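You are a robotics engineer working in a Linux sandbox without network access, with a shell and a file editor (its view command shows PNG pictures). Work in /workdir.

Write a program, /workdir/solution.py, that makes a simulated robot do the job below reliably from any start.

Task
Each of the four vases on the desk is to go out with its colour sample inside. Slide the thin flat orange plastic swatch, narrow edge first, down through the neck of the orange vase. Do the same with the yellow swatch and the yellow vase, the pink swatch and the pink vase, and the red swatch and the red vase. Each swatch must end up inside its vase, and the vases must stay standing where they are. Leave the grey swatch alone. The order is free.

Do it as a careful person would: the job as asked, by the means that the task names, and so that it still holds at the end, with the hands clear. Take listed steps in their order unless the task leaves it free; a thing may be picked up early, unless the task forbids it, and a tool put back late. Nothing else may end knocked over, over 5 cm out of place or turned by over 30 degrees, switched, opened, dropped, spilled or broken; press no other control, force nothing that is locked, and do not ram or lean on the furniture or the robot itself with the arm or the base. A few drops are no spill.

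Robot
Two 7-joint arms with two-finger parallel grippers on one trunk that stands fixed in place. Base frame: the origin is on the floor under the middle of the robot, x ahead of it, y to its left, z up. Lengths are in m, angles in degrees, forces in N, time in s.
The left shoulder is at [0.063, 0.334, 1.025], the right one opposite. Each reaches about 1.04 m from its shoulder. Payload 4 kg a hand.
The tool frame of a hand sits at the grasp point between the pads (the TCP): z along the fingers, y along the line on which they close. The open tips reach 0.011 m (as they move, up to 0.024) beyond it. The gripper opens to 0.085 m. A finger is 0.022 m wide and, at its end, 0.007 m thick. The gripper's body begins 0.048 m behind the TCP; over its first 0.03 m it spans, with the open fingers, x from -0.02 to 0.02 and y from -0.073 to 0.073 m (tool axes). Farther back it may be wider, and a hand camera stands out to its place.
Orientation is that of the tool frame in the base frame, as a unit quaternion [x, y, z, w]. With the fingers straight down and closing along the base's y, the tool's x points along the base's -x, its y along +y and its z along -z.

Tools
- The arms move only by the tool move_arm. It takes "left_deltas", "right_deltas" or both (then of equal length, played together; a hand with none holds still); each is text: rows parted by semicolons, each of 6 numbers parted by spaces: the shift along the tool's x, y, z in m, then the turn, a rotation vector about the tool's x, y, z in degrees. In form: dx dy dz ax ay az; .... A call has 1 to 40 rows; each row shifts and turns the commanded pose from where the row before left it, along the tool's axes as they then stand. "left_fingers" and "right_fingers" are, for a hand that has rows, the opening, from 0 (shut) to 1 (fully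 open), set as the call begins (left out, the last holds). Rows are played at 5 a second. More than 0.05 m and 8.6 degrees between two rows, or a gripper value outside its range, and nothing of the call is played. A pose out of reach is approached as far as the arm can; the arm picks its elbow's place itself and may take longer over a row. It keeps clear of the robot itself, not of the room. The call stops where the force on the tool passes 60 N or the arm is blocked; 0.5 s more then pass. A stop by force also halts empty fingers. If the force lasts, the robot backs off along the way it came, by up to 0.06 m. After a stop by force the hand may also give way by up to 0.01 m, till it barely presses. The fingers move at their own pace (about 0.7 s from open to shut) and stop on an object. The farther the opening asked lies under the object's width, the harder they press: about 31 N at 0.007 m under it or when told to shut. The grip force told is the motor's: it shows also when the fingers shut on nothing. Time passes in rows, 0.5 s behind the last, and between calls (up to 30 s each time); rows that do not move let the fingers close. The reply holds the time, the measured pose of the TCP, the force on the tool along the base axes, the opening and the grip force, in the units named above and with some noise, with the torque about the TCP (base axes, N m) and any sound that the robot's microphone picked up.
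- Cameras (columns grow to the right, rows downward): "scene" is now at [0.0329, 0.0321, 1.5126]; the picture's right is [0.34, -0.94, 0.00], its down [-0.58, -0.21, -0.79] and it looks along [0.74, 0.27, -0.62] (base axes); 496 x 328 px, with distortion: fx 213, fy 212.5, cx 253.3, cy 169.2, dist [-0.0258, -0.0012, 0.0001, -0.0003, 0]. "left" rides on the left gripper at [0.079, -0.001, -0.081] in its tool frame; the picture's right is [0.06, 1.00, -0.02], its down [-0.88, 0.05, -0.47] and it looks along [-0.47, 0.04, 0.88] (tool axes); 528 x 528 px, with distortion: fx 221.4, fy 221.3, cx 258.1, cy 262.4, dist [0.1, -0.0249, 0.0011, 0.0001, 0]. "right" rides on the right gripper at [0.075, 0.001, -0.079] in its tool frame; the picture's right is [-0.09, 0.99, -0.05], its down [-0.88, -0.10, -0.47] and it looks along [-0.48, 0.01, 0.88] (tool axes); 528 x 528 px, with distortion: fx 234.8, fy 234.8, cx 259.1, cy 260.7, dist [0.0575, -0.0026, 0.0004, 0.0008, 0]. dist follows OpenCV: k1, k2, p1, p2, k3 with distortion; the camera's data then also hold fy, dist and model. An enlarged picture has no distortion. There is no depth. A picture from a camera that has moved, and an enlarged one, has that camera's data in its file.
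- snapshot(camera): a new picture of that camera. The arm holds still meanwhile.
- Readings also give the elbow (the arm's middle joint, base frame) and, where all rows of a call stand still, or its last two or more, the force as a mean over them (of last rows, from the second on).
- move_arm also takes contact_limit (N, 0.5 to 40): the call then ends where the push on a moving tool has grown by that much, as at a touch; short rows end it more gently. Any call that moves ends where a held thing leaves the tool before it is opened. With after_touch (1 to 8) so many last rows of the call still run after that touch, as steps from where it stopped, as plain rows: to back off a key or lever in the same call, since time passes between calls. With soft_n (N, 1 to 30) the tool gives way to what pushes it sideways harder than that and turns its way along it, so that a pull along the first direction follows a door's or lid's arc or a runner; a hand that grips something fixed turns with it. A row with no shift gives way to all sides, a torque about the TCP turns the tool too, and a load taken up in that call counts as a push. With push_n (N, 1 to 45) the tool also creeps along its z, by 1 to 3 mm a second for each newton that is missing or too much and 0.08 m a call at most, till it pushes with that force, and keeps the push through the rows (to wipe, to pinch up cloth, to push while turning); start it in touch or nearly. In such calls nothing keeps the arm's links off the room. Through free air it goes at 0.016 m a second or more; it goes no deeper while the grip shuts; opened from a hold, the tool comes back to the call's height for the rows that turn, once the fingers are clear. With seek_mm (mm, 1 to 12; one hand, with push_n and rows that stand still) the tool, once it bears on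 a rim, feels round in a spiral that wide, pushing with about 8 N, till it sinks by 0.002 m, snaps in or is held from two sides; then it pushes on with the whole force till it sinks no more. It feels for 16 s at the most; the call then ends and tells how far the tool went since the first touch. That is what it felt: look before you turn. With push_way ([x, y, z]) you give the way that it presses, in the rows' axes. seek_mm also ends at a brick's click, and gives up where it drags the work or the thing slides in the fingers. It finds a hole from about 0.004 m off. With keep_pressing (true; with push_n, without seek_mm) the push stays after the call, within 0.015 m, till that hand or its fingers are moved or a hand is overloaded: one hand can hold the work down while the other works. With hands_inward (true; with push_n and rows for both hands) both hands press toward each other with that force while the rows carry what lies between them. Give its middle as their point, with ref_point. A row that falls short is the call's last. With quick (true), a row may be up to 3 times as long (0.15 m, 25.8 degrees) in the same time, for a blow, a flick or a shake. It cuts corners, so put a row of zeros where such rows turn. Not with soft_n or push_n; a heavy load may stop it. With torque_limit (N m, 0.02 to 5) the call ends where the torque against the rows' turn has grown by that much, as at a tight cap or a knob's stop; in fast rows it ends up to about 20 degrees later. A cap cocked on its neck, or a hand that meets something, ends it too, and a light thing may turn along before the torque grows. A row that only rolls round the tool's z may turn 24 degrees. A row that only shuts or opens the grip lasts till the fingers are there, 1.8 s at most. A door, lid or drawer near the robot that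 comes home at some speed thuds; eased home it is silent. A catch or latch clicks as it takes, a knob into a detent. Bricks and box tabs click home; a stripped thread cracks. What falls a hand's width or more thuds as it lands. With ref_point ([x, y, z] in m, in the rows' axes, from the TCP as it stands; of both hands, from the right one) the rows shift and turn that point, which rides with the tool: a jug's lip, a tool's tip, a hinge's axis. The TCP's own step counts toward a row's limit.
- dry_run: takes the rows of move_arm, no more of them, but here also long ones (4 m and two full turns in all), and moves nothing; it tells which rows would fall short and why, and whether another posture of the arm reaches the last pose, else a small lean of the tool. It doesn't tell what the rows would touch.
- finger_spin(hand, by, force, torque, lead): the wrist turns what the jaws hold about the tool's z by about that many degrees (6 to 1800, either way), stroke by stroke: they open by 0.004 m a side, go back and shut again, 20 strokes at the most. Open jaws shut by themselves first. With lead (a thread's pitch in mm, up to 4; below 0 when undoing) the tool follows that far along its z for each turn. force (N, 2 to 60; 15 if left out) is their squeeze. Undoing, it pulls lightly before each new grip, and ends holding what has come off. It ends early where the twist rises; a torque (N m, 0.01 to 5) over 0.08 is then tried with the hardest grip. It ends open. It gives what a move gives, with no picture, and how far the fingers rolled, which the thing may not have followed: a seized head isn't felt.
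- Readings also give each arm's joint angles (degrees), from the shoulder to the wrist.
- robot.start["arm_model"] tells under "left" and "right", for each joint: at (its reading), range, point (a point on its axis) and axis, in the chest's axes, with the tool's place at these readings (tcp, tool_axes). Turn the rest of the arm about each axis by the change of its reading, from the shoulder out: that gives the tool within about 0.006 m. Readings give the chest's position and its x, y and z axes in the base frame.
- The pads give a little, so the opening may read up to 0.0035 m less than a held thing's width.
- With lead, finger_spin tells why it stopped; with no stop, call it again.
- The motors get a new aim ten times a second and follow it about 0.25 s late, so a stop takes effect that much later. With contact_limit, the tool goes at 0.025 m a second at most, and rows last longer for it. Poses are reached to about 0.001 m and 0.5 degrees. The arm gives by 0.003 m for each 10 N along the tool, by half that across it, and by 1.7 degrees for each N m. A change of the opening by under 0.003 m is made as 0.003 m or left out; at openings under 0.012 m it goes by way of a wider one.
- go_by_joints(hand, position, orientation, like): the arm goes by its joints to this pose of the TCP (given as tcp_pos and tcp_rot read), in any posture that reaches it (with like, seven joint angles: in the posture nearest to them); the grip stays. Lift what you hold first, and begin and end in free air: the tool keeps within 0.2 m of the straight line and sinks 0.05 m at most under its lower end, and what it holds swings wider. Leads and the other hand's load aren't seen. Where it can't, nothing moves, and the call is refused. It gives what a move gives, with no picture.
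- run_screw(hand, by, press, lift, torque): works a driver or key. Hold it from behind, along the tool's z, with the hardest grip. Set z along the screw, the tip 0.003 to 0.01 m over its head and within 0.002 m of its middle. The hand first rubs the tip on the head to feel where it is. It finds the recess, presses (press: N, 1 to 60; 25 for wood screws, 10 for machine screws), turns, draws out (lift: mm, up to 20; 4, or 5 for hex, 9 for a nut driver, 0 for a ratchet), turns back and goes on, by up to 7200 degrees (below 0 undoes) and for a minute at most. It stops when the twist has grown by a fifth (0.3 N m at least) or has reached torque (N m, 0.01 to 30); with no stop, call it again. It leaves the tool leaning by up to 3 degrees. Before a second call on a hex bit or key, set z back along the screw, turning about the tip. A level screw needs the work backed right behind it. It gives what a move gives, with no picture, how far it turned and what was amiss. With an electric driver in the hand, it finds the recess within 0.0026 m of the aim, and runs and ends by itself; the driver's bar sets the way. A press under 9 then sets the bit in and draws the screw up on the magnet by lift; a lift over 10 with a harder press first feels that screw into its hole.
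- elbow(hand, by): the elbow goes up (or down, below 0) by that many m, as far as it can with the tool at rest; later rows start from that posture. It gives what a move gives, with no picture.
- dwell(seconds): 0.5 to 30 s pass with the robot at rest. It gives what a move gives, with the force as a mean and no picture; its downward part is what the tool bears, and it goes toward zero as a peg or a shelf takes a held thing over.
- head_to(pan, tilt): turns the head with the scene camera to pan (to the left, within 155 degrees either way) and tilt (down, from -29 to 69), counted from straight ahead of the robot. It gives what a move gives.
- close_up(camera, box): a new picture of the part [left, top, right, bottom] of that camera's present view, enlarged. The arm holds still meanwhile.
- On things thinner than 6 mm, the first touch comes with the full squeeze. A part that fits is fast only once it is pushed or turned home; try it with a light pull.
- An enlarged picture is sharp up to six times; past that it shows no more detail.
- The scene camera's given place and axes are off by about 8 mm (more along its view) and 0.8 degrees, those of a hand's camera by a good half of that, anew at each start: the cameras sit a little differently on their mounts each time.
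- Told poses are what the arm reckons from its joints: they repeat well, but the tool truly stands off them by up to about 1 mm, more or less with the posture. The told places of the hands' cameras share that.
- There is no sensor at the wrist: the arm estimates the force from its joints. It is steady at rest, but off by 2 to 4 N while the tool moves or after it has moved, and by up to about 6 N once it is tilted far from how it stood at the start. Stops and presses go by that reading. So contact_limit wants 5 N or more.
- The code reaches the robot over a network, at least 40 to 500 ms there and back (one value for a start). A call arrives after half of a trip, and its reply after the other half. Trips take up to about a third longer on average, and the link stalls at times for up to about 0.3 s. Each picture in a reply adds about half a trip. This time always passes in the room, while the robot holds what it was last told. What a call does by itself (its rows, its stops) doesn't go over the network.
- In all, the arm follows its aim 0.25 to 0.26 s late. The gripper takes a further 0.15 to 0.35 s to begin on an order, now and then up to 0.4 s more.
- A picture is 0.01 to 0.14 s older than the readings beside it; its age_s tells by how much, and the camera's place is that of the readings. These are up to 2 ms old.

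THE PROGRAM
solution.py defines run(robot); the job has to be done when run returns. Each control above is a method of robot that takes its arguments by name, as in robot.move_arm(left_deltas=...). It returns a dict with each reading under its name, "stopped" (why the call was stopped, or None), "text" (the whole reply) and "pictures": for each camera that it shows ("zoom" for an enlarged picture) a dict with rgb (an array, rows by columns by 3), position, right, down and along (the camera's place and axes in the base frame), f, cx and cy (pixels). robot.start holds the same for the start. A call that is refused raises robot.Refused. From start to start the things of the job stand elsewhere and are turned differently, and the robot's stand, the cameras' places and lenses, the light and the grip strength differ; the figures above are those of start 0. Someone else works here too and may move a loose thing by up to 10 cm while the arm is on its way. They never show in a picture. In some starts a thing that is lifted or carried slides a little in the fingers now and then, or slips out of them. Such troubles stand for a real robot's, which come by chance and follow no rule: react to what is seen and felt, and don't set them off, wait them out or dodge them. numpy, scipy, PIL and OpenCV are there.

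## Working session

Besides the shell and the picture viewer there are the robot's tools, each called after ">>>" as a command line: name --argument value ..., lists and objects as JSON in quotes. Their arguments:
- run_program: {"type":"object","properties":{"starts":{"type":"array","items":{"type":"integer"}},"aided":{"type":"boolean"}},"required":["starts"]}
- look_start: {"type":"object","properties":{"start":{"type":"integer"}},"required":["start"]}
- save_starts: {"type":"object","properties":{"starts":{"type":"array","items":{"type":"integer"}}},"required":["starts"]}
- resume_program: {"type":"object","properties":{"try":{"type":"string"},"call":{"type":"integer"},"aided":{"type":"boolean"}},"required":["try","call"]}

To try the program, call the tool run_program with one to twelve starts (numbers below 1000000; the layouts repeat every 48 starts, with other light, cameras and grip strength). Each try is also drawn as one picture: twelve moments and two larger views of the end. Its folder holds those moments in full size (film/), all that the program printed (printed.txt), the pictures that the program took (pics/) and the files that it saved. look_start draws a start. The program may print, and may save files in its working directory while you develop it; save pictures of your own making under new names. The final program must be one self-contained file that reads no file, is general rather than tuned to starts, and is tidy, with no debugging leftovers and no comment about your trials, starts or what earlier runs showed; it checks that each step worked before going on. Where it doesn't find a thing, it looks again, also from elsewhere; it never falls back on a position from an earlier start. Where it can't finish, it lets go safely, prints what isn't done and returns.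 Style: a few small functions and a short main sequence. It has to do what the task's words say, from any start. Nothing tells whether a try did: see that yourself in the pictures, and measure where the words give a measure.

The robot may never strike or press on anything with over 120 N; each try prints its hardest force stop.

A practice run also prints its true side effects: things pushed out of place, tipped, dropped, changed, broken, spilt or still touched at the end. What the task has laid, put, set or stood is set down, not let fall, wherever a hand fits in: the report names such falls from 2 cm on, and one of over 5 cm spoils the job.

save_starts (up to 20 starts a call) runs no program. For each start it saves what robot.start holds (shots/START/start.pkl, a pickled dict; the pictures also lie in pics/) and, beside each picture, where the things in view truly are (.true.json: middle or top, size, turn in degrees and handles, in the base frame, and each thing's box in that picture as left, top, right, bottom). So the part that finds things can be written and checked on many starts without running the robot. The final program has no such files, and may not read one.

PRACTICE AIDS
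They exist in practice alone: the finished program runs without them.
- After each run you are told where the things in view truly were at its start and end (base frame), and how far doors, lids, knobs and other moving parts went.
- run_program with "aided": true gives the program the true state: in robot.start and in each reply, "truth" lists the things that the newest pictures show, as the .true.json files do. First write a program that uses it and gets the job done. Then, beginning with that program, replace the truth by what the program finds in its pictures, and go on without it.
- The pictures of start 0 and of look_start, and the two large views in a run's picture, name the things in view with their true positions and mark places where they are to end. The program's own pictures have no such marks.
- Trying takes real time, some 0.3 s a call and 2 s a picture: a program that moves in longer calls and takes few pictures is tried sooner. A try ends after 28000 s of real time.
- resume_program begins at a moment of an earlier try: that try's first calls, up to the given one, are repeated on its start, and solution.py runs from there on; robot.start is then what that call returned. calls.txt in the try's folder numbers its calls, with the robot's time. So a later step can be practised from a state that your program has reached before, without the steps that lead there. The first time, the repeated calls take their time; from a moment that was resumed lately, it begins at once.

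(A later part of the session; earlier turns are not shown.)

View /workdir/dev/m0.png

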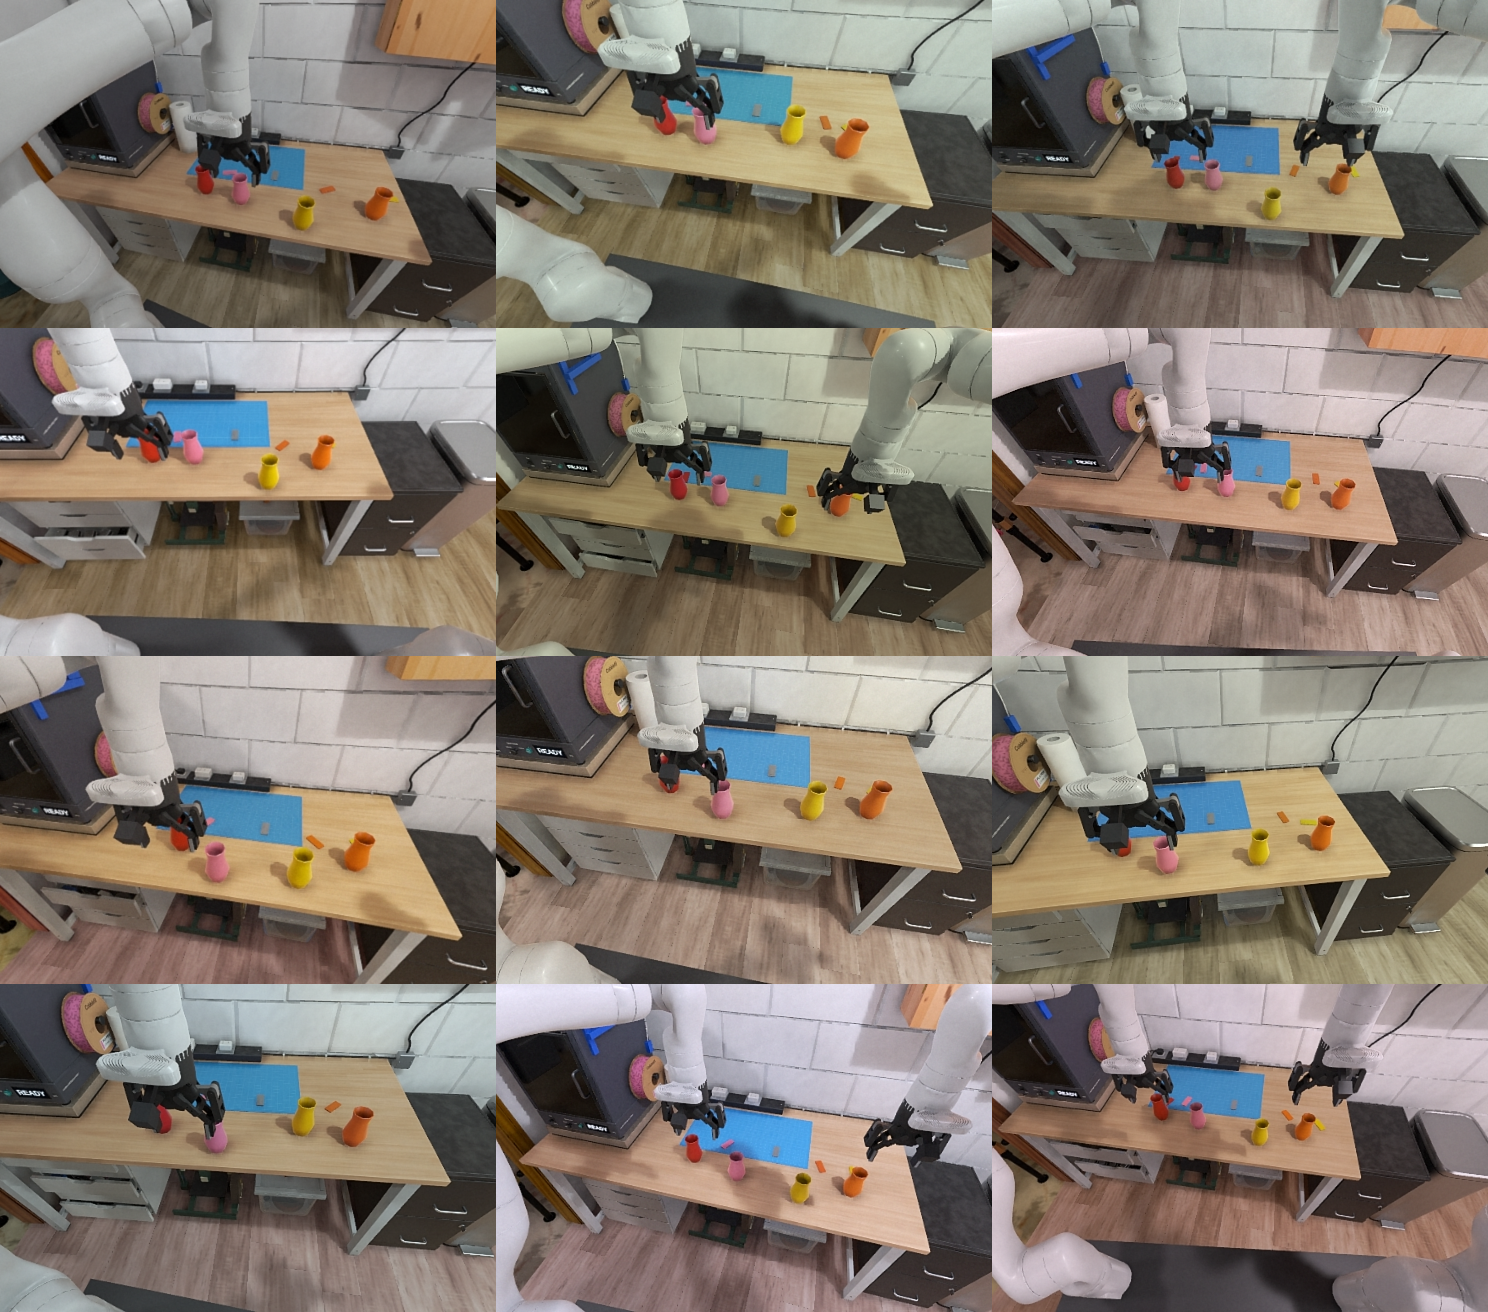

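View /workdir/dev/m1.png

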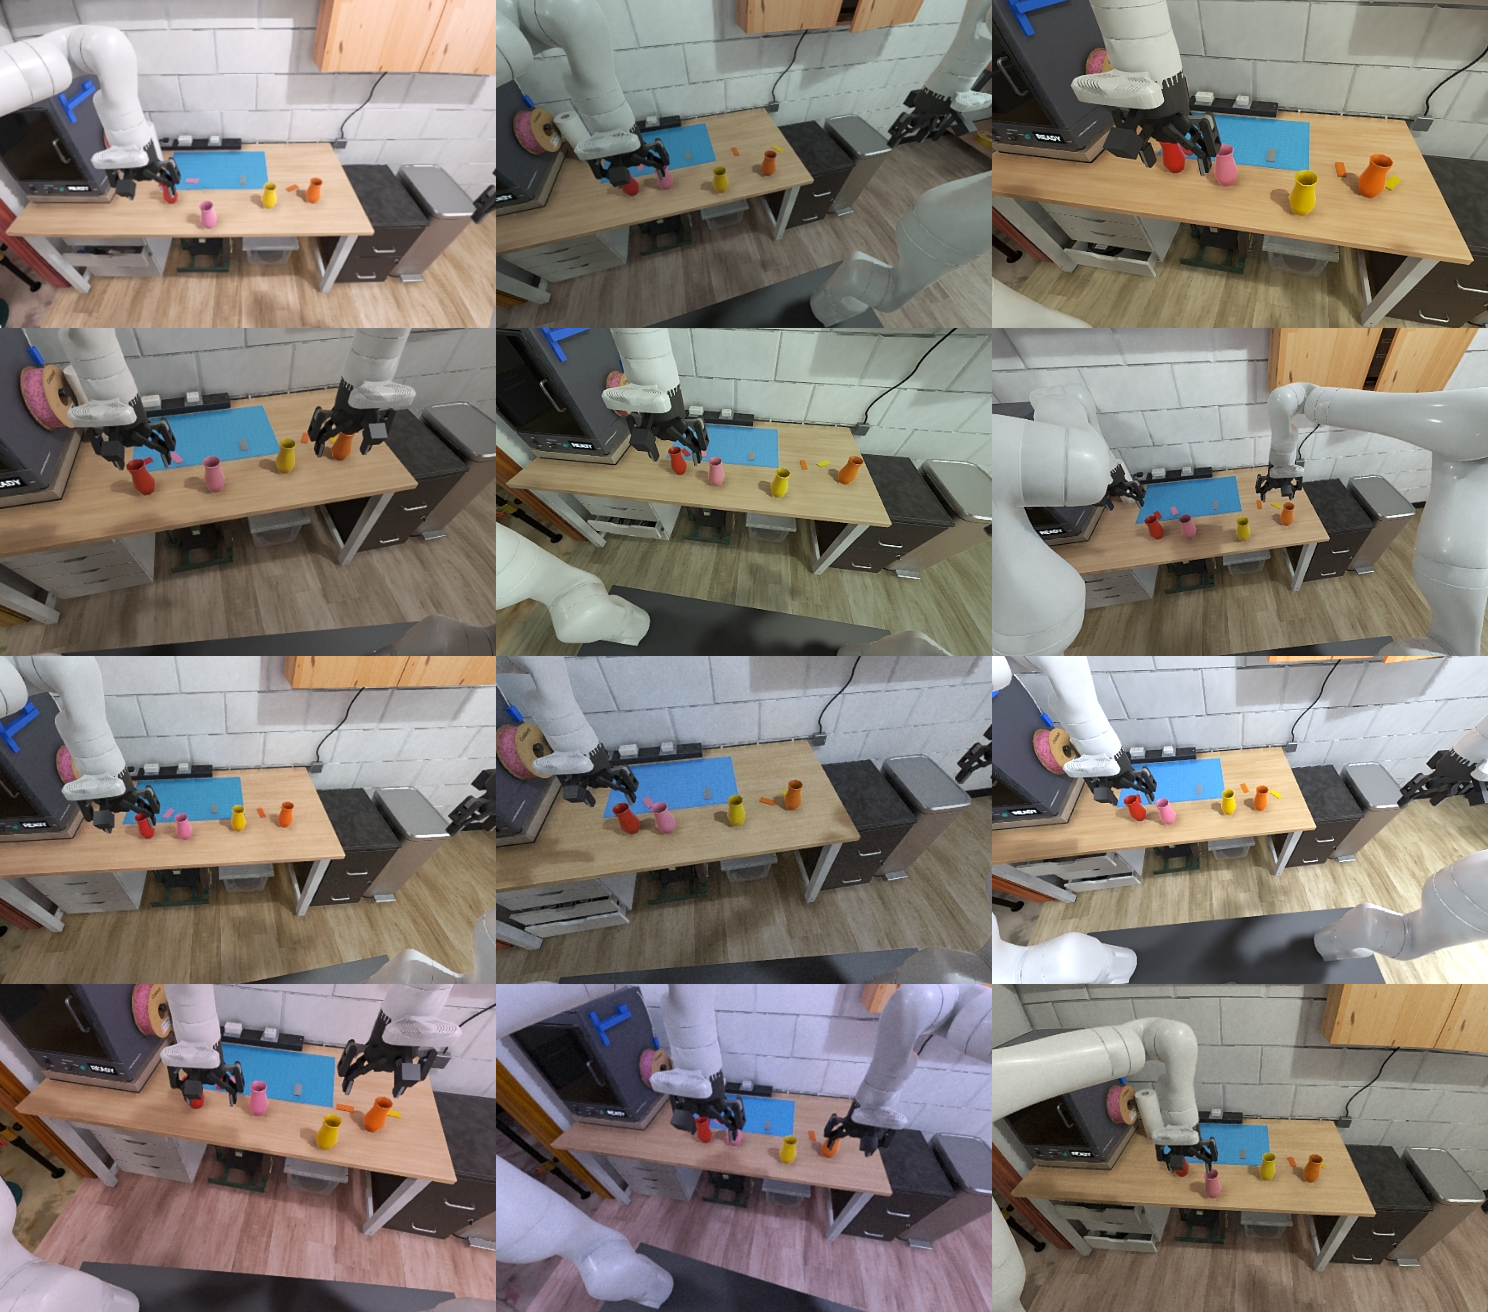

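```bash
cd /workdir; cat > solution.py <<'E'
import numpy as np, pickle, time
from scipy.spatial.transform import Rotation as Rot

def pose(r, hand):
    return np.array(r[hand+'_tcp_pos']), Rot.from_quat(r[hand+'_tcp_rot'])

def rows_to(p0, R0, p1, R1, step=0.04, turn=7.5):
    rv = (R0.inv()*R1).as_rotvec()
    n = max(1, int(np.ceil(max(np.linalg.norm(p1-p0)/step, np.degrees(np.linalg.norm(rv))/turn))))
    out = []
    R = R0
    for i in range(n):
        d = R.inv().apply((p1-p0)/n)
        out.append(' '.join(f'{v:.5f}' for v in [*d, *np.degrees(rv/n)]))
        R = R*Rot.from_rotvec(rv/n)
    return '; '.join(out)

def tool(az, tilt, roll):
    return Rot.from_euler('z', az, degrees=True)*Rot.from_euler('y', 180-tilt, degrees=True)*Rot.from_euler('z', roll, degrees=True)

def proj(c, P):
    d = np.array(P)-c['position']
    return np.array([c['cx']+c['f']*(d@c['right'])/(d@c['along']), c['cy']+c['f']*(d@c['down'])/(d@c['along'])])

def run(robot):
    log = []
    r = robot.start
    print(r['truth'])
    def call(name, **k):
        t = time.time()
        r = getattr(robot, name)(**k)
        print('==', name, {a: (b if len(str(b)) < 60 else '...') for a, b in k.items()}, round(time.time()-t, 2), list(r.keys()), list(r['pictures'].keys()))
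        print(r['text'])
        log.append((name, k, {a: (b if a != 'pictures' else {c: dict(p) for c, p in b.items()}) for a, b in r.items()}))
        return r
    p, R = pose(r, 'left')
    call('dry_run', left_deltas=rows_to(p, R, np.array([0.9, 0.3, 0.82]), tool(0, 0, 0)))
    r = call('move_arm', left_deltas=rows_to(p, R, np.array([0.45, 0.55, 1.15]), tool(0, 0, 0)))
    r = call('head_to', pan=5, tilt=40)
    r = call('snapshot', camera='scene')
    c = r['pictures']['scene']
    for t in r['truth']['things'] if isinstance(r['truth'], dict) else r['truth']:
        print(t)
    u = proj(c, [0.589, 0.023, 0.867])
    call('close_up', camera='scene', box=[int(u[0]-40), int(u[1]-27), int(u[0]+40), int(u[1]+27)])
    u = proj(c, [0.8, -0.15, 0.83])
    call('close_up', camera='scene', box=[int(u[0]-80), int(u[1]-53), int(u[0]+80), int(u[1]+53)])
    u = proj(c, [0.8, 0.4, 0.83])
    call('close_up', camera='scene', box=[int(u[0]-80), int(u[1]-53), int(u[0]+80), int(u[1]+53)])
    p, R = pose(r, 'right')
    r = call('move_arm', right_deltas=rows_to(p, R, np.array([0.8, -0.2, 1.08]), tool(0, 25, 0)))
    call('snapshot', camera='right')
    p, R = pose(r, 'right')
    r = call('move_arm', right_deltas=rows_to(p, R, np.array([0.8, -0.2, 1.08]), tool(0, 25, -90)))
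    call('snapshot', camera='right')
    u = proj(c, [0.75, -0.2, 1.18])
    call('close_up', camera='scene', box=[int(u[0]-90), int(u[1]-60), int(u[0]+90), int(u[1]+60)])
    p, R = pose(r, 'right')
    r = call('move_arm', right_deltas=rows_to(p, R, np.array([0.8, -0.2, 1.08]), tool(0, 25, -179)))
    call('snapshot', camera='right')
    p, R = pose(r, 'right')
    r = call('move_arm', right_deltas=rows_to(p, R, np.array([0.7, -0.2, 1.08]), tool(0, 25, -179)), right_fingers=0)
    call('snapshot', camera='right')
    call('close_up', camera='right', box=[132, 50, 396, 314])
    pickle.dump(log, open('log.pkl', 'wb'))
E
```

```text
(no output)
```

>>> run_program --starts '[0]' --aided true

```text
start 0: the program crashed; ended at 9 s after 7 calls; force stops 0; side effects: none; picture: runs/003_start0/film.png
truly, at the start (base frame, m): colour swatch middle [0.832, -0.062, 0.8], turned -54.0 degrees; printed vase middle [0.734, -0.258, 0.867], turned 18.0 degrees; colour swatch middle [0.859, -0.34, 0.8], turned 102.0 degrees; printed vase middle [0.589, 0.023, 0.867], turned -42.0 degrees; colour swatch middle [0.798, 0.435, 0.803], turned -67.0 degrees; printed vase middle [0.637, 0.306, 0.867], turned 133.0 degrees; printed vase middle [0.643, 0.488, 0.867], turned 107.0 degrees
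truly, at the end (base frame, m): colour swatch middle [0.832, -0.062, 0.8], turned -54.0 degrees; printed vase middle [0.734, -0.258, 0.867], turned 18.0 degrees; colour swatch middle [0.859, -0.34, 0.8], turned 102.0 degrees; printed vase middle [0.589, 0.023, 0.867], turned -42.0 degrees; colour swatch middle [0.798, 0.435, 0.803], turned -67.0 degrees; printed vase middle [0.637, 0.306, 0.867], turned 133.0 degrees; colour swatch middle [0.776, 0.561, 0.803], turned -164.0 degrees; printed vase middle [0.643, 0.488, 0.867], turned 107.0 degrees
ht_joint angles: [-12.8, 23.9, 33.8, 64.3, -13.0, 95.4, -137.0]
right_elbow: [0.2281, -0.3749, 1.4078]
chest position: [-0.0001, -0.0, 1.0248]
chest axes: [[1.0, 0.0, 0.0], [0.0, 1.0, 0.0], [0.0, 0.0, 1.0]]
head pan, tilt: [4.9, 39.9]
== snapshot {'camera': 'scene'} 0.88 ['stopped', 'text', 'taken', 'truth', 'pictures'] ['scene']
taken
{'name': 'colour swatch', 'centre': [0.832, -0.062, 0.8], 'size': [0.074, 0.032, 0.005], 'yaw': -54.0, 'tilt': 0, 'foot_top_z': [0.797, 0.803]}
{'name': 'printed vase', 'centre': [0.734, -0.258, 0.867], 'size': [0.085, 0.085, 0.138], 'yaw': 18.0, 'tilt': 0, 'foot_top_z': [0.797, 0.936]}
{'name': 'colour swatch', 'centre': [0.859, -0.34, 0.8], 'size': [0.074, 0.032, 0.005], 'yaw': 102.0, 'tilt': 0, 'foot_top_z': [0.797, 0.803]}
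{'name': 'printed vase', 'centre': [0.589, 0.023, 0.867], 'size': [0.085, 0.085, 0.138], 'yaw': -42.0, 'tilt': 0, 'foot_top_z': [0.797, 0.936]}
{'name': 'colour swatch', 'centre': [0.798, 0.435, 0.803], 'size': [0.074, 0.032, 0.005], 'yaw': -67.0, 'tilt': 0, 'foot_top_z': [0.8, 0.806]}
{'name': 'printed vase', 'centre': [0.637, 0.306, 0.867], 'size': [0.085, 0.085, 0.138], 'yaw': 133.0, 'tilt': 0, 'foot_top_z': [0.797, 0.936]}
{'name': 'printed vase', 'centre': [0.643, 0.488, 0.867], 'size': [0.085, 0.085, 0.138], 'yaw': 107.0, 'tilt': 0, 'foot_top_z': [0.797, 0.936]}
== close_up {'camera': 'scene', 'box': [221, 177, 301, 231]} 0.8 ['stopped', 'text', '5.97 times; it has an f, cx and cy of its own', 'truth', 'pictures'] ['zoom']
5.97 times; it has an f, cx and cy of its own
== close_up {'camera': 'scene', 'box': [220, 124, 380, 230]} 0.74 ['stopped', 'text', '3.02 times; it has an f, cx and cy of its own', 'truth', 'pictures'] ['zoom']
3.02 times; it has an f, cx and cy of its own
== close_up {'camera': 'scene', 'box': [107, 118, 267, 224]} 0.85 ['stopped', 'text', '3.01 times; it has an f, cx and cy of its own', 'truth', 'pictures'] ['zoom']
3.01 times; it has an f, cx and cy of its own
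Traceback (most recent call last):
  File "solution.py", line 50, in run
    p, R = pose(r, 'right')
           ~~~~^^^^^^^^^^^^
  File "solution.py", line 5, in pose
    return np.array(r[hand+'_tcp_pos']), Rot.from_quat(r[hand+'_tcp_rot'])
                    ~^^^^^^^^^^^^^^^^^
KeyError: 'right_tcp_pos'
```

```bash
cd /workdir; ls runs/003_start0 runs/003_start0/pics runs/003_start0/film; cat runs/003_start0/calls.txt | cut -c1-200; sed -n 2,30p runs/003_start0/printed.txt | cut -c1-900; sed -i "s/    r = call('snapshot', camera='scene')/    s = call('snapshot', camera='scene')/; s/c = r\['pictures'\]\['scene'\]/c = s['pictures']['scene']/; /for t in r\['truth'\]/,+1d; /print(r\['truth'\])/d" solution.py
```

```text
runs/003_start0:
calls.txt
film
film.png
pics
printed.txt
solution.py

runs/003_start0/film:
00_0s.png
01_0s.png
02_7s.png
03_7s.png
04_7s.png
05_7s.png
06_8s.png
07_8s.png
08_8s.png
09_8s.png
10_9s.png
11_9s.png

runs/003_start0/pics:
000_left.json
000_left.png
000_right.json
000_right.png
000_scene.json
000_scene.png
005_scene.json
005_scene.png
006_zoom.json
006_zoom.png
007_zoom.json
007_zoom.png
008_zoom.json
008_zoom.png
1 0.1 s dry_run
2 6.9 s move_arm
3 8.2 s head_to
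4 8.2 s snapshot
5 8.4 s close_up
6 8.5 s close_up
7 8.7 s close_up
== dry_run {'left_deltas': '...'} 0.66 ['stopped', 'text', 'left hand would fall short', 'truth', 'pictures'] []
left hand would fall short: row 14, 15, 16, 17, 18 (row 14: joint 4, 7 at its end (1 is at the shoulder); short by 0.008 m and 1.0 degrees; no clear posture reaches the last pose from here)
== move_arm {'left_deltas': '...'} 18.06 ['stopped', 'text', 'time', 'left_tcp_pos', 'left_tcp_rot', 'left_force', 'left_torque', 'left_grip_width', 'left_finger_force', 'left_joint angles', 'left_elbow', 'right_tcp_pos', 'right_tcp_rot', 'right_force', 'right_torque', 'right_grip_width', 'right_finger_force', 'right_joint angles', 'right_elbow', "left joints allow a turn about the tool's z of", 'chest position', 'chest axes', 'head pan, tilt', 'truth', 'pictures'] []
time: 6.9
left_tcp_pos: [0.4505, 0.5499, 1.1503]
left_tcp_rot: [-0.002, 1.0, -0.001, -0.002]
left_force: [0.2, 0.5, -0.7]
left_torque: [-0.16, 0.12, 0.0]
left_grip_width: 0.0851
left_finger_force: 0.0
left_joint angles: [-65.8, 42.3, -92.6, 62.6, 46.2, 111.7, 173.1]
left_elbow: [0.1631, 0.5891, 1.34]
right_tcp_pos: [0.4614, -0.5837, 1.1268]
right_tcp_rot: [0.0, 1.0, -0.001, 0.0]
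right_force: [0.3, -0.4, -0.9]
right_torque: [-0.04, 0.0, 0.07]
right_grip_width: 0.0851
right_finger_force: 0.1
right_joint angles: [-12.8, 23.9, 33.8, 64.3, -13.0, 95.4, -137.0]
right_elbow: [0.2281, -0.3749, 1.4078]
left joints allow a turn about the tool's z of: [0.0, -360.0]
chest position: [-0.0001, -0.0, 1.0248]
chest axes: [[1.0, 0.0, 0.0], [0.0, 1.0, 0.0], [0.0, 0.0, 1.0]]
head pan, tilt: [19.9, 38.0]
== head_to {'pan': 5, 'tilt': 40} 3.69 ['stopped', 'text', 'time', 'left_tcp_pos', 'left_tcp_rot', 'left_force', 'left_torque', 'left_grip_width', 'left_finger_force', 'left_joint angles', 'left_elbow', 'right_tcp_pos', 'right_tcp_rot', 'right_force', 'right_torque', 'right_grip_width', 'right_finger_force', 'right_joint angles', 'right_elbow', 'chest position', 'chest axes', 'head pan, tilt', 'truth', 'pictures'] []
time: 8.2
left_tcp_pos: [0.4506, 0.5499, 1.1502]
left_tcp_rot: [-0.002, 1.0, -0.001, -0.002]
left_force: [0.0, 0.5, -0.9]
```

>>> run_program --starts '[0]' --aided true

```text
start 0: the program ran to its end; ended at 21 s after 17 calls; force stops 0; side effects: none; picture: runs/004_start0/film.png
truly, at the start (base frame, m): colour swatch middle [0.832, -0.062, 0.8], turned -54.0 degrees; printed vase middle [0.734, -0.258, 0.867], turned 18.0 degrees; colour swatch middle [0.859, -0.34, 0.8], turned 102.0 degrees; printed vase middle [0.589, 0.023, 0.867], turned -42.0 degrees; colour swatch middle [0.798, 0.435, 0.803], turned -67.0 degrees; printed vase middle [0.637, 0.306, 0.867], turned 133.0 degrees; printed vase middle [0.643, 0.488, 0.867], turned 107.0 degrees
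truly, at the end (base frame, m): colour swatch middle [0.832, -0.062, 0.8], turned -54.0 degrees; printed vase middle [0.734, -0.258, 0.867], turned 18.0 degrees; colour swatch middle [0.859, -0.34, 0.8], turned 102.0 degrees; printed vase middle [0.589, 0.023, 0.867], turned -42.0 degrees; colour swatch middle [0.798, 0.435, 0.803], turned -67.0 degrees; printed vase middle [0.637, 0.306, 0.867], turned 133.0 degrees; printed vase middle [0.643, 0.488, 0.867], turned 107.0 degrees
.8
left_tcp_pos: [0.4505, 0.5497, 1.1503]
left_tcp_rot: [-0.002, 1.0, -0.001, -0.002]
left_force: [0.3, 0.8, -0.2]
left_torque: [-0.22, 0.07, 0.03]
left_grip_width: 0.0851
left_finger_force: 0.1
left_joint angles: [-65.8, 42.3, -92.6, 62.6, 46.2, 111.7, 173.1]
left_elbow: [0.1631, 0.5891, 1.34]
right_tcp_pos: [0.8002, -0.2, 1.08]
right_tcp_rot: [0.976, -0.008, 0.217, 0.001]
right_force: [0.1, -1.2, -0.5]
right_torque: [0.07, -0.15, 0.15]
right_grip_width: 0.0851
right_finger_force: 0.0
right_joint angles: [24.2, 50.7, 47.3, 33.2, -35.8, 78.9, -0.5]
right_elbow: [0.3631, -0.2021, 1.2879]
right joints allow a turn about the tool's z of: [180.0, -180.0]
chest position: [-0.0001, -0.0, 1.0248]
chest axes: [[1.0, 0.0, 0.0], [0.0, 1.0, 0.0], [0.0, 0.0, 1.0]]
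head pan, tilt: [4.9, 39.9]
== snapshot {'camera': 'right'} 0.85 ['stopped', 'text', 'taken', 'truth', 'pictures'] ['right']
taken
== move_arm {'right_deltas': '...', 'right_fingers': 0} 3.28 ['stopped', 'text', 'time', 'left_tcp_pos', 'left_tcp_rot', 'left_force', 'left_torque', 'left_grip_width', 'left_finger_force', 'left_joint angles', 'left_elbow', 'right_tcp_pos', 'right_tcp_rot', 'right_force', 'right_torque', 'right_grip_width', 'right_finger_force', 'right_joint angles', 'right_elbow', "right joints allow a turn about the tool's z of", 'chest position', 'chest axes', 'head pan, tilt', 'truth', 'pictures'] []
time: 20.3
left_tcp_pos: [0.4505, 0.5497, 1.1502]
left_tcp_rot: [-0.002, 1.0, -0.001, -0.002]
left_force: [-0.4, 1.1, -0.7]
left_torque: [-0.25, 0.0, 0.03]
left_grip_width: 0.0851
left_finger_force: 0.0
left_joint angles: [-65.8, 42.3, -92.6, 62.6, 46.2, 111.7, 173.1]
left_elbow: [0.1631, 0.5891, 1.34]
right_tcp_pos: [0.6997, -0.2, 1.0792]
right_tcp_rot: [0.977, -0.007, 0.215, -0.003]
right_force: [-1.5, 1.0, -0.5]
right_torque: [-0.17, -0.34, 0.13]
right_grip_width: 0.0
right_finger_force: 24.9
right_joint angles: [40.6, 36.2, 53.4, 66.0, -31.5, 65.7, 6.4]
right_elbow: [0.257, -0.1722, 1.3609]
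right joints allow a turn about the tool's z of: [200.0, -190.0]
chest position: [-0.0001, -0.0, 1.0248]
chest axes: [[1.0, 0.0, 0.0], [0.0, 1.0, 0.0], [0.0, 0.0, 1.0]]
head pan, tilt: [4.9, 39.9]
== snapshot {'camera': 'right'} 0.78 ['stopped', 'text', 'taken', 'truth', 'pictures'] ['right']
taken
== close_up {'camera': 'right', 'box': [132, 50, 396, 314]} 0.81 ['stopped', 'text', '2.04 times; it has an f, cx and cy of its own', 'truth', 'pictures'] ['zoom']
2.04 times; it has an f, cx and cy of its own
```

```bash
cd /workdir; ls runs/004_start0/pics; cat runs/004_start0/calls.txt; grep -E "^==|right_joint" runs/004_start0/printed.txt | cut -c1-90; cat > dev/mont.py <<'E'
import sys,numpy as np
from PIL import Image
out=sys.argv[1]; cols=int(sys.argv[2]); sc=float(sys.argv[3]); fs=sys.argv[4:]
ims=[Image.open(f).convert('RGB') for f in fs]
ims=[i.resize((int(i.width*sc),int(i.height*sc)),Image.LANCZOS) for i in ims]
w=max(i.width for i in ims); rows=[ims[k:k+cols] for k in range(0,len(ims),cols)]
H=sum(max(i.height for i in r) for r in rows)
M=Image.new('RGB',(w*cols,H)); y=0
for r in rows:
    for k,i in enumerate(r): M.paste(i,(k*w,y))
    y+=max(i.height for i in r)
M.save(out)
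E
python3 dev/mont.py dev/a.png 3 1 $(ls runs/004_start0/pics/*.png | tail -n +4)
```

```text
000_left.json
000_left.png
000_right.json
000_right.png
000_scene.json
000_scene.png
005_scene.json
005_scene.png
006_zoom.json
006_zoom.png
007_zoom.json
007_zoom.png
008_zoom.json
008_zoom.png
010_right.json
010_right.png
013_right.json
013_right.png
014_zoom.json
014_zoom.png
016_right.json
016_right.png
018_right.json
018_right.png
019_zoom.json
019_zoom.png
1 0.1 s dry_run
2 6.9 s move_arm
3 8.2 s head_to
4 8.2 s snapshot
5 8.4 s close_up
6 8.5 s close_up
7 8.7 s close_up
8 12.2 s move_arm
9 12.3 s snapshot
10 15.5 s move_arm
11 15.6 s snapshot
12 15.8 s close_up
13 18.8 s move_arm
14 18.9 s snapshot
15 20.3 s move_arm
16 20.4 s snapshot
17 20.6 s close_up
== dry_run {'left_deltas': '...'} 0.67 ['stopped', 'text', 'left hand would fall short', '
== move_arm {'left_deltas': '...'} 17.34 ['stopped', 'text', 'time', 'left_tcp_pos', 'left
right_joint angles: [-12.8, 23.9, 33.8, 64.3, -13.0, 95.4, -137.0]
== head_to {'pan': 5, 'tilt': 40} 3.39 ['stopped', 'text', 'time', 'left_tcp_pos', 'left_t
right_joint angles: [-12.8, 23.9, 33.8, 64.3, -13.0, 95.4, -137.0]
== snapshot {'camera': 'scene'} 0.86 ['stopped', 'text', 'taken', 'truth', 'pictures'] ['s
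== close_up {'camera': 'scene', 'box': [221, 177, 301, 231]} 0.73 ['stopped', 'text', '5.9
== close_up {'camera': 'scene', 'box': [220, 124, 380, 230]} 0.71 ['stopped', 'text', '3.0
== close_up {'camera': 'scene', 'box': [107, 118, 267, 224]} 0.87 ['stopped', 'text', '3.0
== move_arm {'right_deltas': '...'} 8.93 ['stopped', 'text', 'time', 'left_tcp_pos', 'left
right_joint angles: [27.6, 54.5, 67.8, 32.8, -54.2, 83.9, -175.9]
== snapshot {'camera': 'right'} 1.07 ['stopped', 'text', 'taken', 'truth', 'pictures'] ['r
== move_arm {'right_deltas': '...'} 7.96 ['stopped', 'text', 'time', 'left_tcp_pos', 'left
right_joint angles: [25.9, 52.3, 57.7, 33.6, -45.9, 81.0, -86.8]
== snapshot {'camera': 'right'} 0.98 ['stopped', 'text', 'taken', 'truth', 'pictures'] ['r
== close_up {'camera': 'scene', 'box': [240, 54, 420, 174]} 0.68 ['stopped', 'text', '2.63
== move_arm {'right_deltas': '...'} 7.48 ['stopped', 'text', 'time', 'left_tcp_pos', 'left
right_joint angles: [24.2, 50.7, 47.3, 33.2, -35.8, 78.9, -0.5]
== snapshot {'camera': 'right'} 0.85 ['stopped', 'text', 'taken', 'truth', 'pictures'] ['r
== move_arm {'right_deltas': '...', 'right_fingers': 0} 3.28 ['stopped', 'text', 'time', '
right_joint angles: [40.6, 36.2, 53.4, 66.0, -31.5, 65.7, 6.4]
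== snapshot {'camera': 'right'} 0.78 ['stopped', 'text', 'taken', 'truth', 'pictures'] ['r
== close_up {'camera': 'right', 'box': [132, 50, 396, 314]} 0.81 ['stopped', 'text', '2.04
```

View /workdir/dev/a.png

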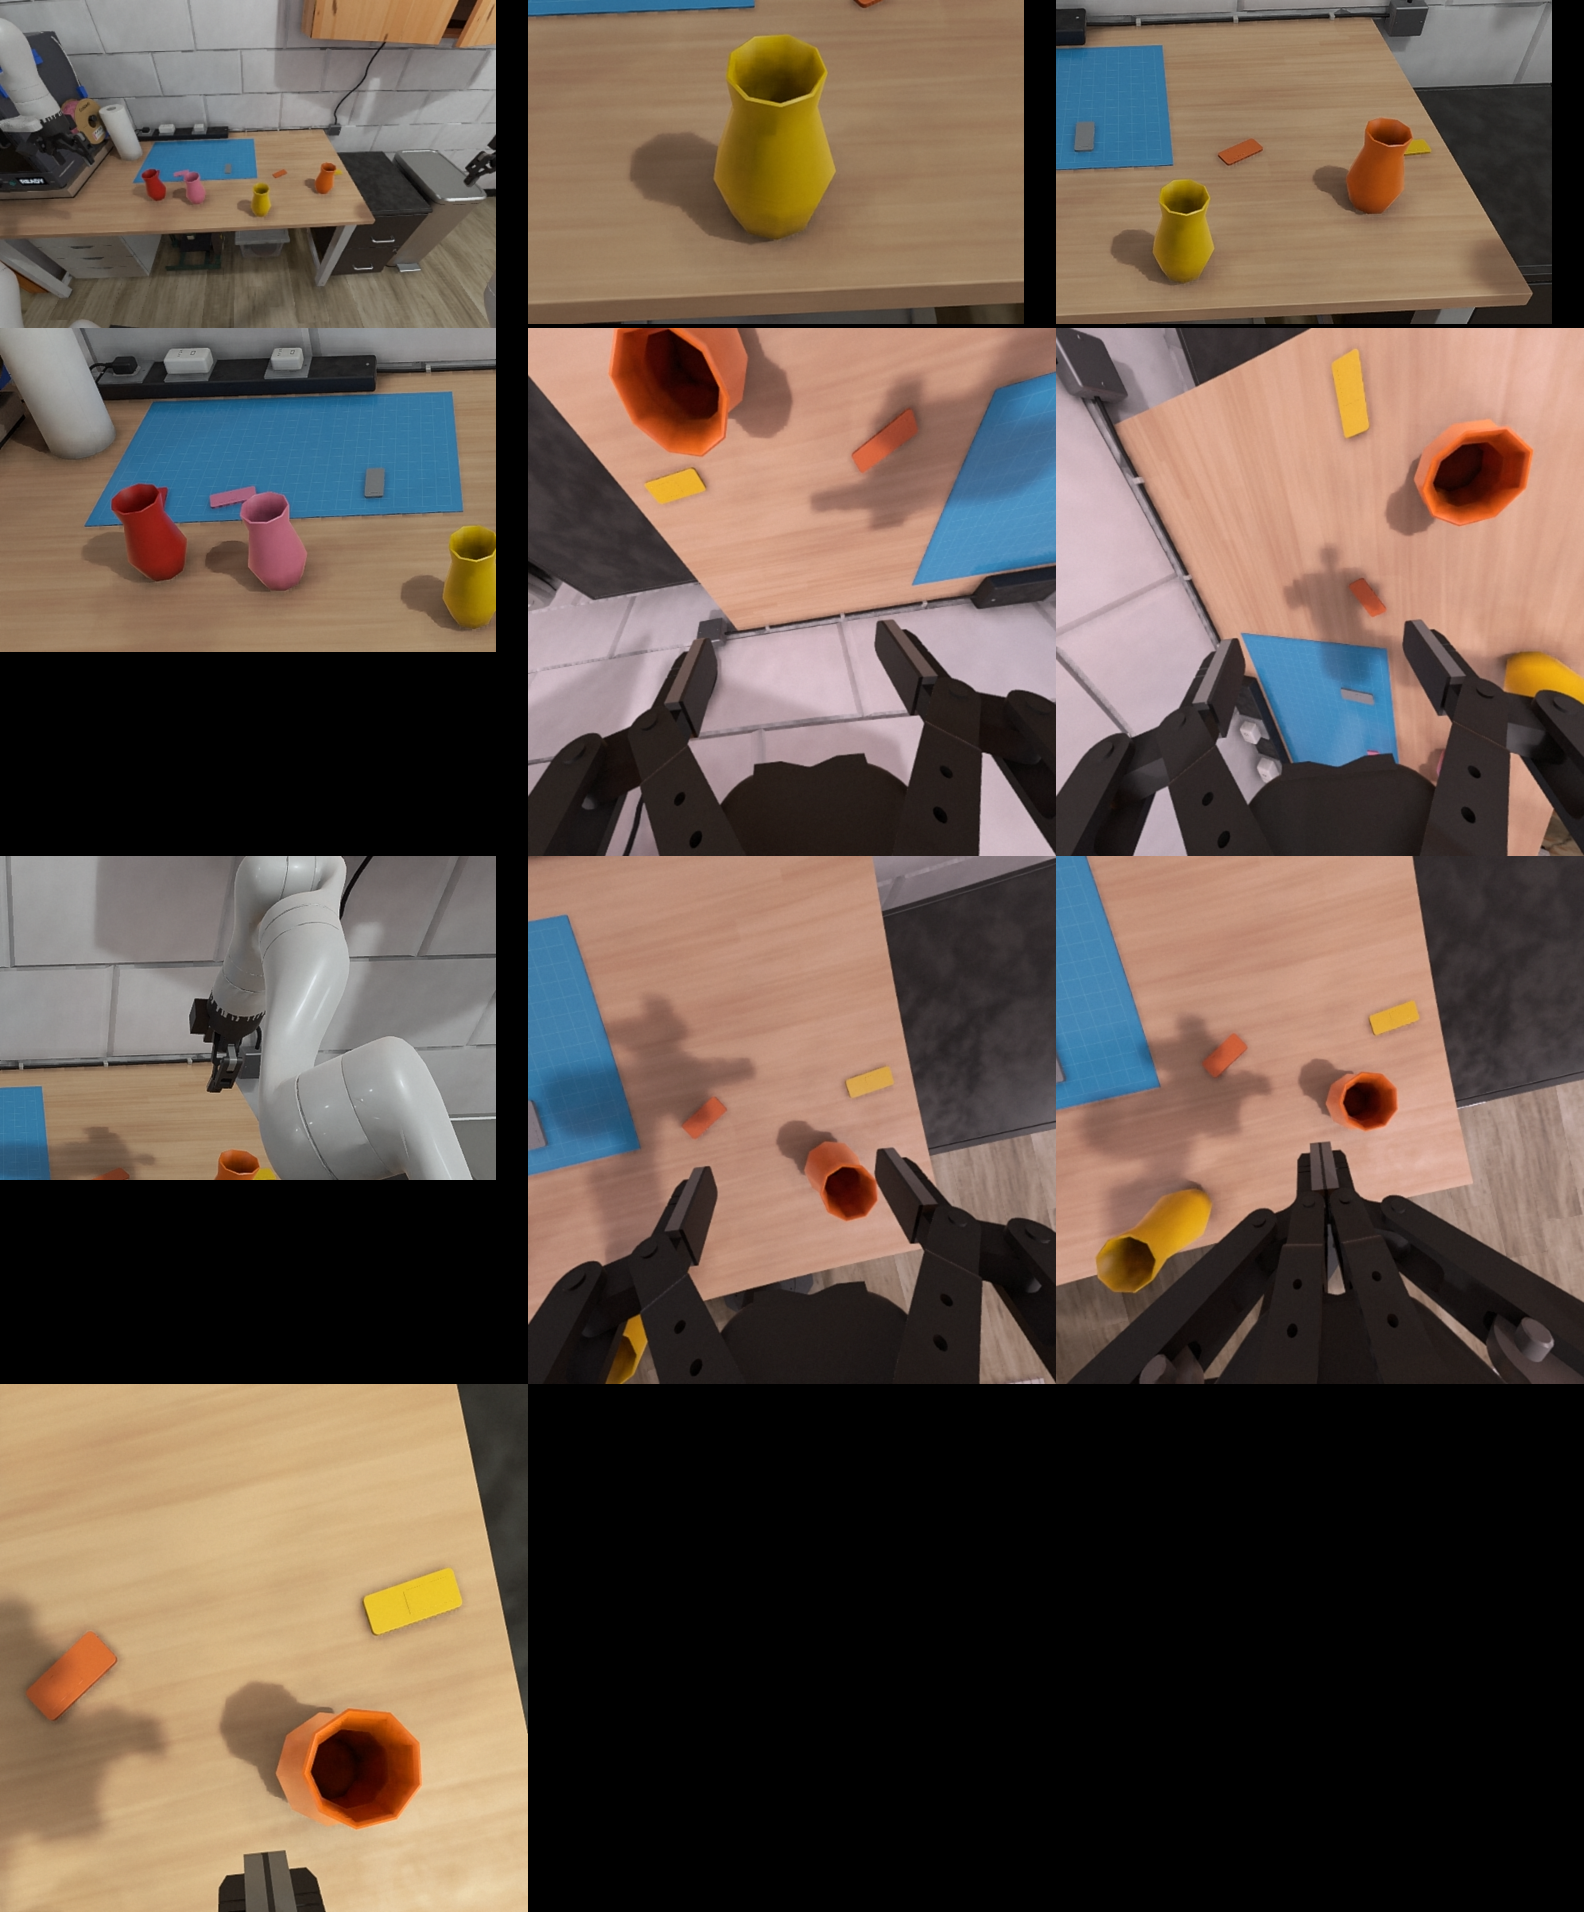

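View /workdir/runs/004_start0/film.png

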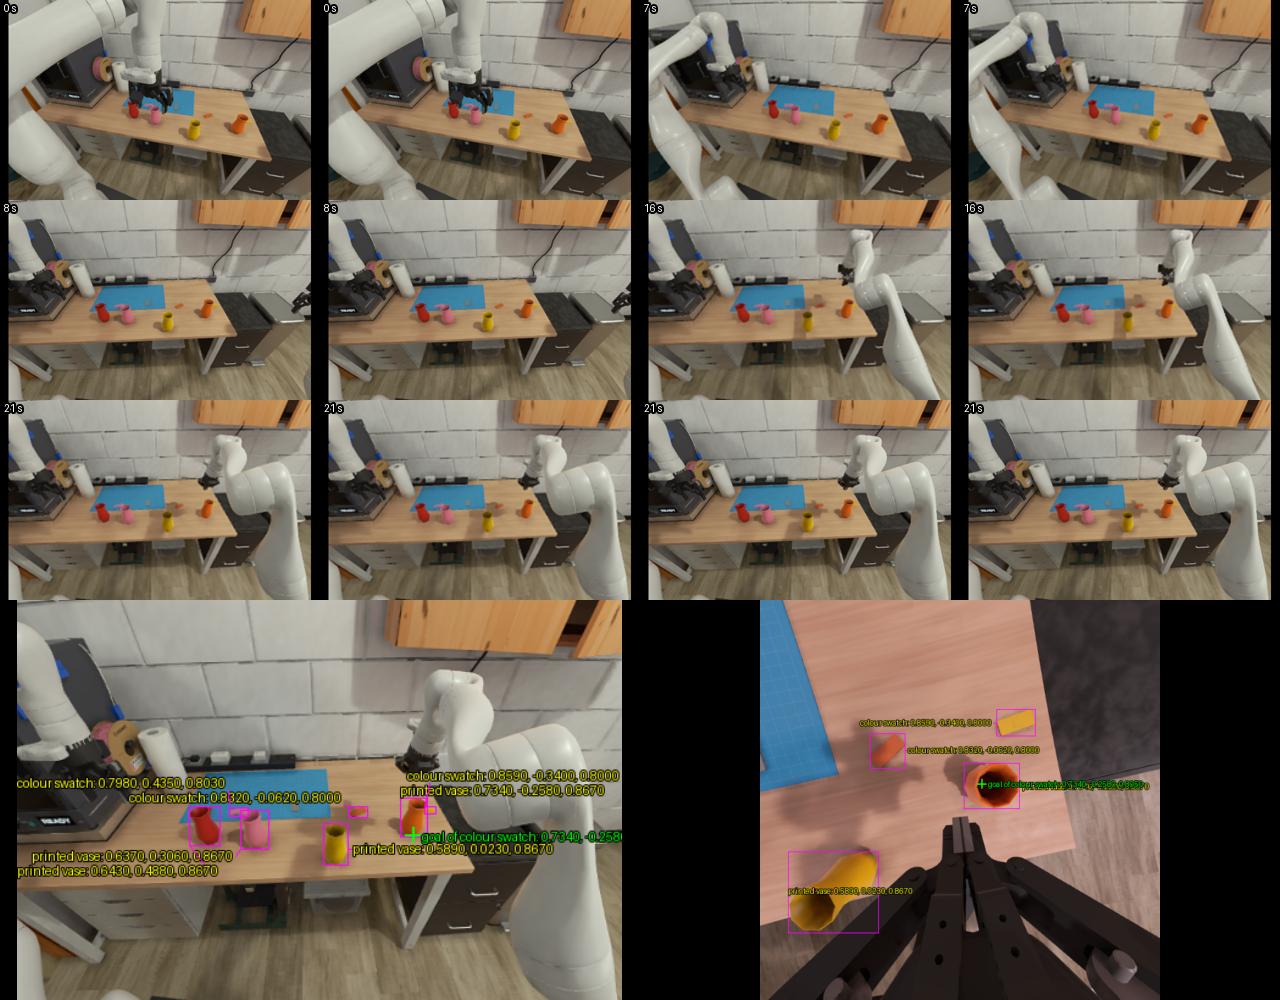

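```bash
cd /workdir; python3 - <<'E'
s=open('solution.py').read()
head=s[:s.index("    p, R = pose(r, 'left')")].replace("        print(r['text'])\n","        print({a:b for a,b in r.items() if a.startswith('right_') or a=='stopped'})\n").replace(", list(r.keys()), list(r['pictures'].keys())","")
open('dev/head.py','w').write(head)
body='''
    r = call('head_to', pan=-30, tilt=35)
    s = call('snapshot', camera='scene')
    c = s['pictures']['scene']
    mid = c['position']+0.62*c['along']
    z = -c['right']; x = -c['down']; y = np.cross(z, x)
    R1 = Rot.from_matrix(np.array([x, y, z]).T)
    P = mid+0.1*z
    p, R = pose(r, 'right')
    r = call('go_by_joints', hand='right', position=list(P), orientation=list(R1.as_quat()))
    def shot():
        u = proj(c, mid-0.02*z)
        call('close_up', camera='scene', box=[int(u[0]-60), int(u[1]-40), int(u[0]+60), int(u[1]+40)])
    def shot2():
        u = proj(c, P-0.05*z)
        call('close_up', camera='scene', box=[int(u[0]-40), int(u[1]-27), int(u[0]+40), int(u[1]+27)])
    shot()
    r = call('move_arm', right_deltas='0 0 0 0 0 0', right_fingers=0.35)
    shot2()
    p, R = pose(r, 'right')
    j = r['right_joint angles'][6]
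    r = call('move_arm', right_deltas=rows_to(p, R, P, R1*Rot.from_euler('z', 90 if j > 0 else -90, degrees=True)))
    shot(); shot2()
    for f in (0, 0.6, 1):
        r = call('move_arm', right_deltas='0 0 0 0 0 0', right_fingers=f)
        shot2()
    pickle.dump(log, open('log.pkl', 'wb'))
'''
open('solution.py','w').write(head+body)
E
```

```text
(no output)
```

>>> run_program --starts '[0]' --aided true

```text
start 0: the program ran to its end; ended at 25 s after 15 calls; force stops 0; side effects: none; picture: runs/005_start0/film.png
truly, at the start (base frame, m): colour swatch middle [0.832, -0.062, 0.8], turned -54.0 degrees; printed vase middle [0.734, -0.258, 0.867], turned 18.0 degrees; colour swatch middle [0.859, -0.34, 0.8], turned 102.0 degrees; printed vase middle [0.589, 0.023, 0.867], turned -42.0 degrees; colour swatch middle [0.798, 0.435, 0.803], turned -67.0 degrees; printed vase middle [0.637, 0.306, 0.867], turned 133.0 degrees; printed vase middle [0.643, 0.488, 0.867], turned 107.0 degrees
truly, at the end (base frame, m): colour swatch middle [0.832, -0.062, 0.8], turned -54.0 degrees; printed vase middle [0.734, -0.258, 0.867], turned 18.0 degrees; colour swatch middle [0.859, -0.34, 0.8], turned 102.0 degrees; printed vase middle [0.589, 0.023, 0.867], turned -42.0 degrees; colour swatch middle [0.798, 0.435, 0.803], turned -67.0 degrees; printed vase middle [0.637, 0.306, 0.867], turned 133.0 degrees; colour swatch middle [0.776, 0.561, 0.803], turned -164.0 degrees; printed vase middle [0.643, 0.488, 0.867], turned 107.0 degrees
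 -5.1], 'right_mean force': [-0.45, 3.57, -5.01], 'right_torque': [0.43, -0.27, -0.28], 'right_grip_width': 0.03, 'right_finger_force': 0.1, 'right_joint angles': [-6.0, 22.5, 27.4, 123.3, -95.1, 99.0, 108.3], 'right_elbow': [0.2231, -0.353, 1.4119]}
== close_up {'camera': 'scene', 'box': [196, 142, 276, 196]} 0.61
{'stopped': None}
== move_arm {'right_deltas': '...'} 7.41
{'stopped': None, 'right_tcp_pos': [0.5182, -0.2167, 1.1619], 'right_tcp_rot': [-0.596, 0.379, 0.033, 0.707], 'right_force': [0.9, 3.4, -4.2], 'right_torque': [0.41, -0.14, -0.02], 'right_grip_width': 0.03, 'right_finger_force': 0.1, 'right_joint angles': [-7.6, 22.8, 25.4, 122.8, -94.6, 98.7, 18.2], 'right_elbow': [0.2239, -0.358, 1.4119]}
== close_up {'camera': 'scene', 'box': [200, 129, 320, 209]} 0.78
{'stopped': None}
== close_up {'camera': 'scene', 'box': [196, 142, 276, 196]} 0.76
{'stopped': None}
== move_arm {'right_deltas': '0 0 0 0 0 0', 'right_fingers': 0} 2.99
{'stopped': None, 'right_tcp_pos': [0.5182, -0.2166, 1.1618], 'right_tcp_rot': [-0.597, 0.378, 0.033, 0.707], 'right_force': [0.9, 3.4, -4.4], 'right_mean force': [0.96, 3.31, -4.33], 'right_torque': [0.43, -0.15, -0.01], 'right_grip_width': 0.0, 'right_finger_force': 24.6, 'right_joint angles': [-7.6, 22.9, 25.4, 122.7, -94.6, 98.7, 18.4], 'right_elbow': [0.224, -0.3582, 1.4111]}
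== close_up {'camera': 'scene', 'box': [196, 142, 276, 196]} 0.65
{'stopped': None}
== move_arm {'right_deltas': '0 0 0 0 0 0', 'right_fingers': 0.6} 3.91
{'stopped': None, 'right_tcp_pos': [0.5182, -0.2166, 1.1618], 'right_tcp_rot': [-0.597, 0.378, 0.033, 0.707], 'right_force': [1.0, 3.3, -4.3], 'right_mean force': [0.93, 3.32, -4.33], 'right_torque': [0.42, -0.15, 0.0], 'right_grip_width': 0.0507, 'right_finger_force': 0.1, 'right_joint angles': [-7.6, 22.9, 25.4, 122.7, -94.6, 98.7, 18.4], 'right_elbow': [0.224, -0.3582, 1.4111]}
== close_up {'camera': 'scene', 'box': [196, 142, 276, 196]} 0.63
{'stopped': None}
== move_arm {'right_deltas': '0 0 0 0 0 0', 'right_fingers': 1} 3.7
{'stopped': None, 'right_tcp_pos': [0.5182, -0.2166, 1.1618], 'right_tcp_rot': [-0.597, 0.378, 0.033, 0.707], 'right_force': [1.0, 3.3, -4.4], 'right_mean force': [0.95, 3.3, -4.34], 'right_torque': [0.44, -0.15, -0.02], 'right_grip_width': 0.0851, 'right_finger_force': 0.1, 'right_joint angles': [-7.6, 22.9, 25.4, 122.7, -94.6, 98.7, 18.4], 'right_elbow': [0.224, -0.3582, 1.4111]}
== close_up {'camera': 'scene', 'box': [196, 142, 276, 196]} 0.62
{'stopped': None}
```

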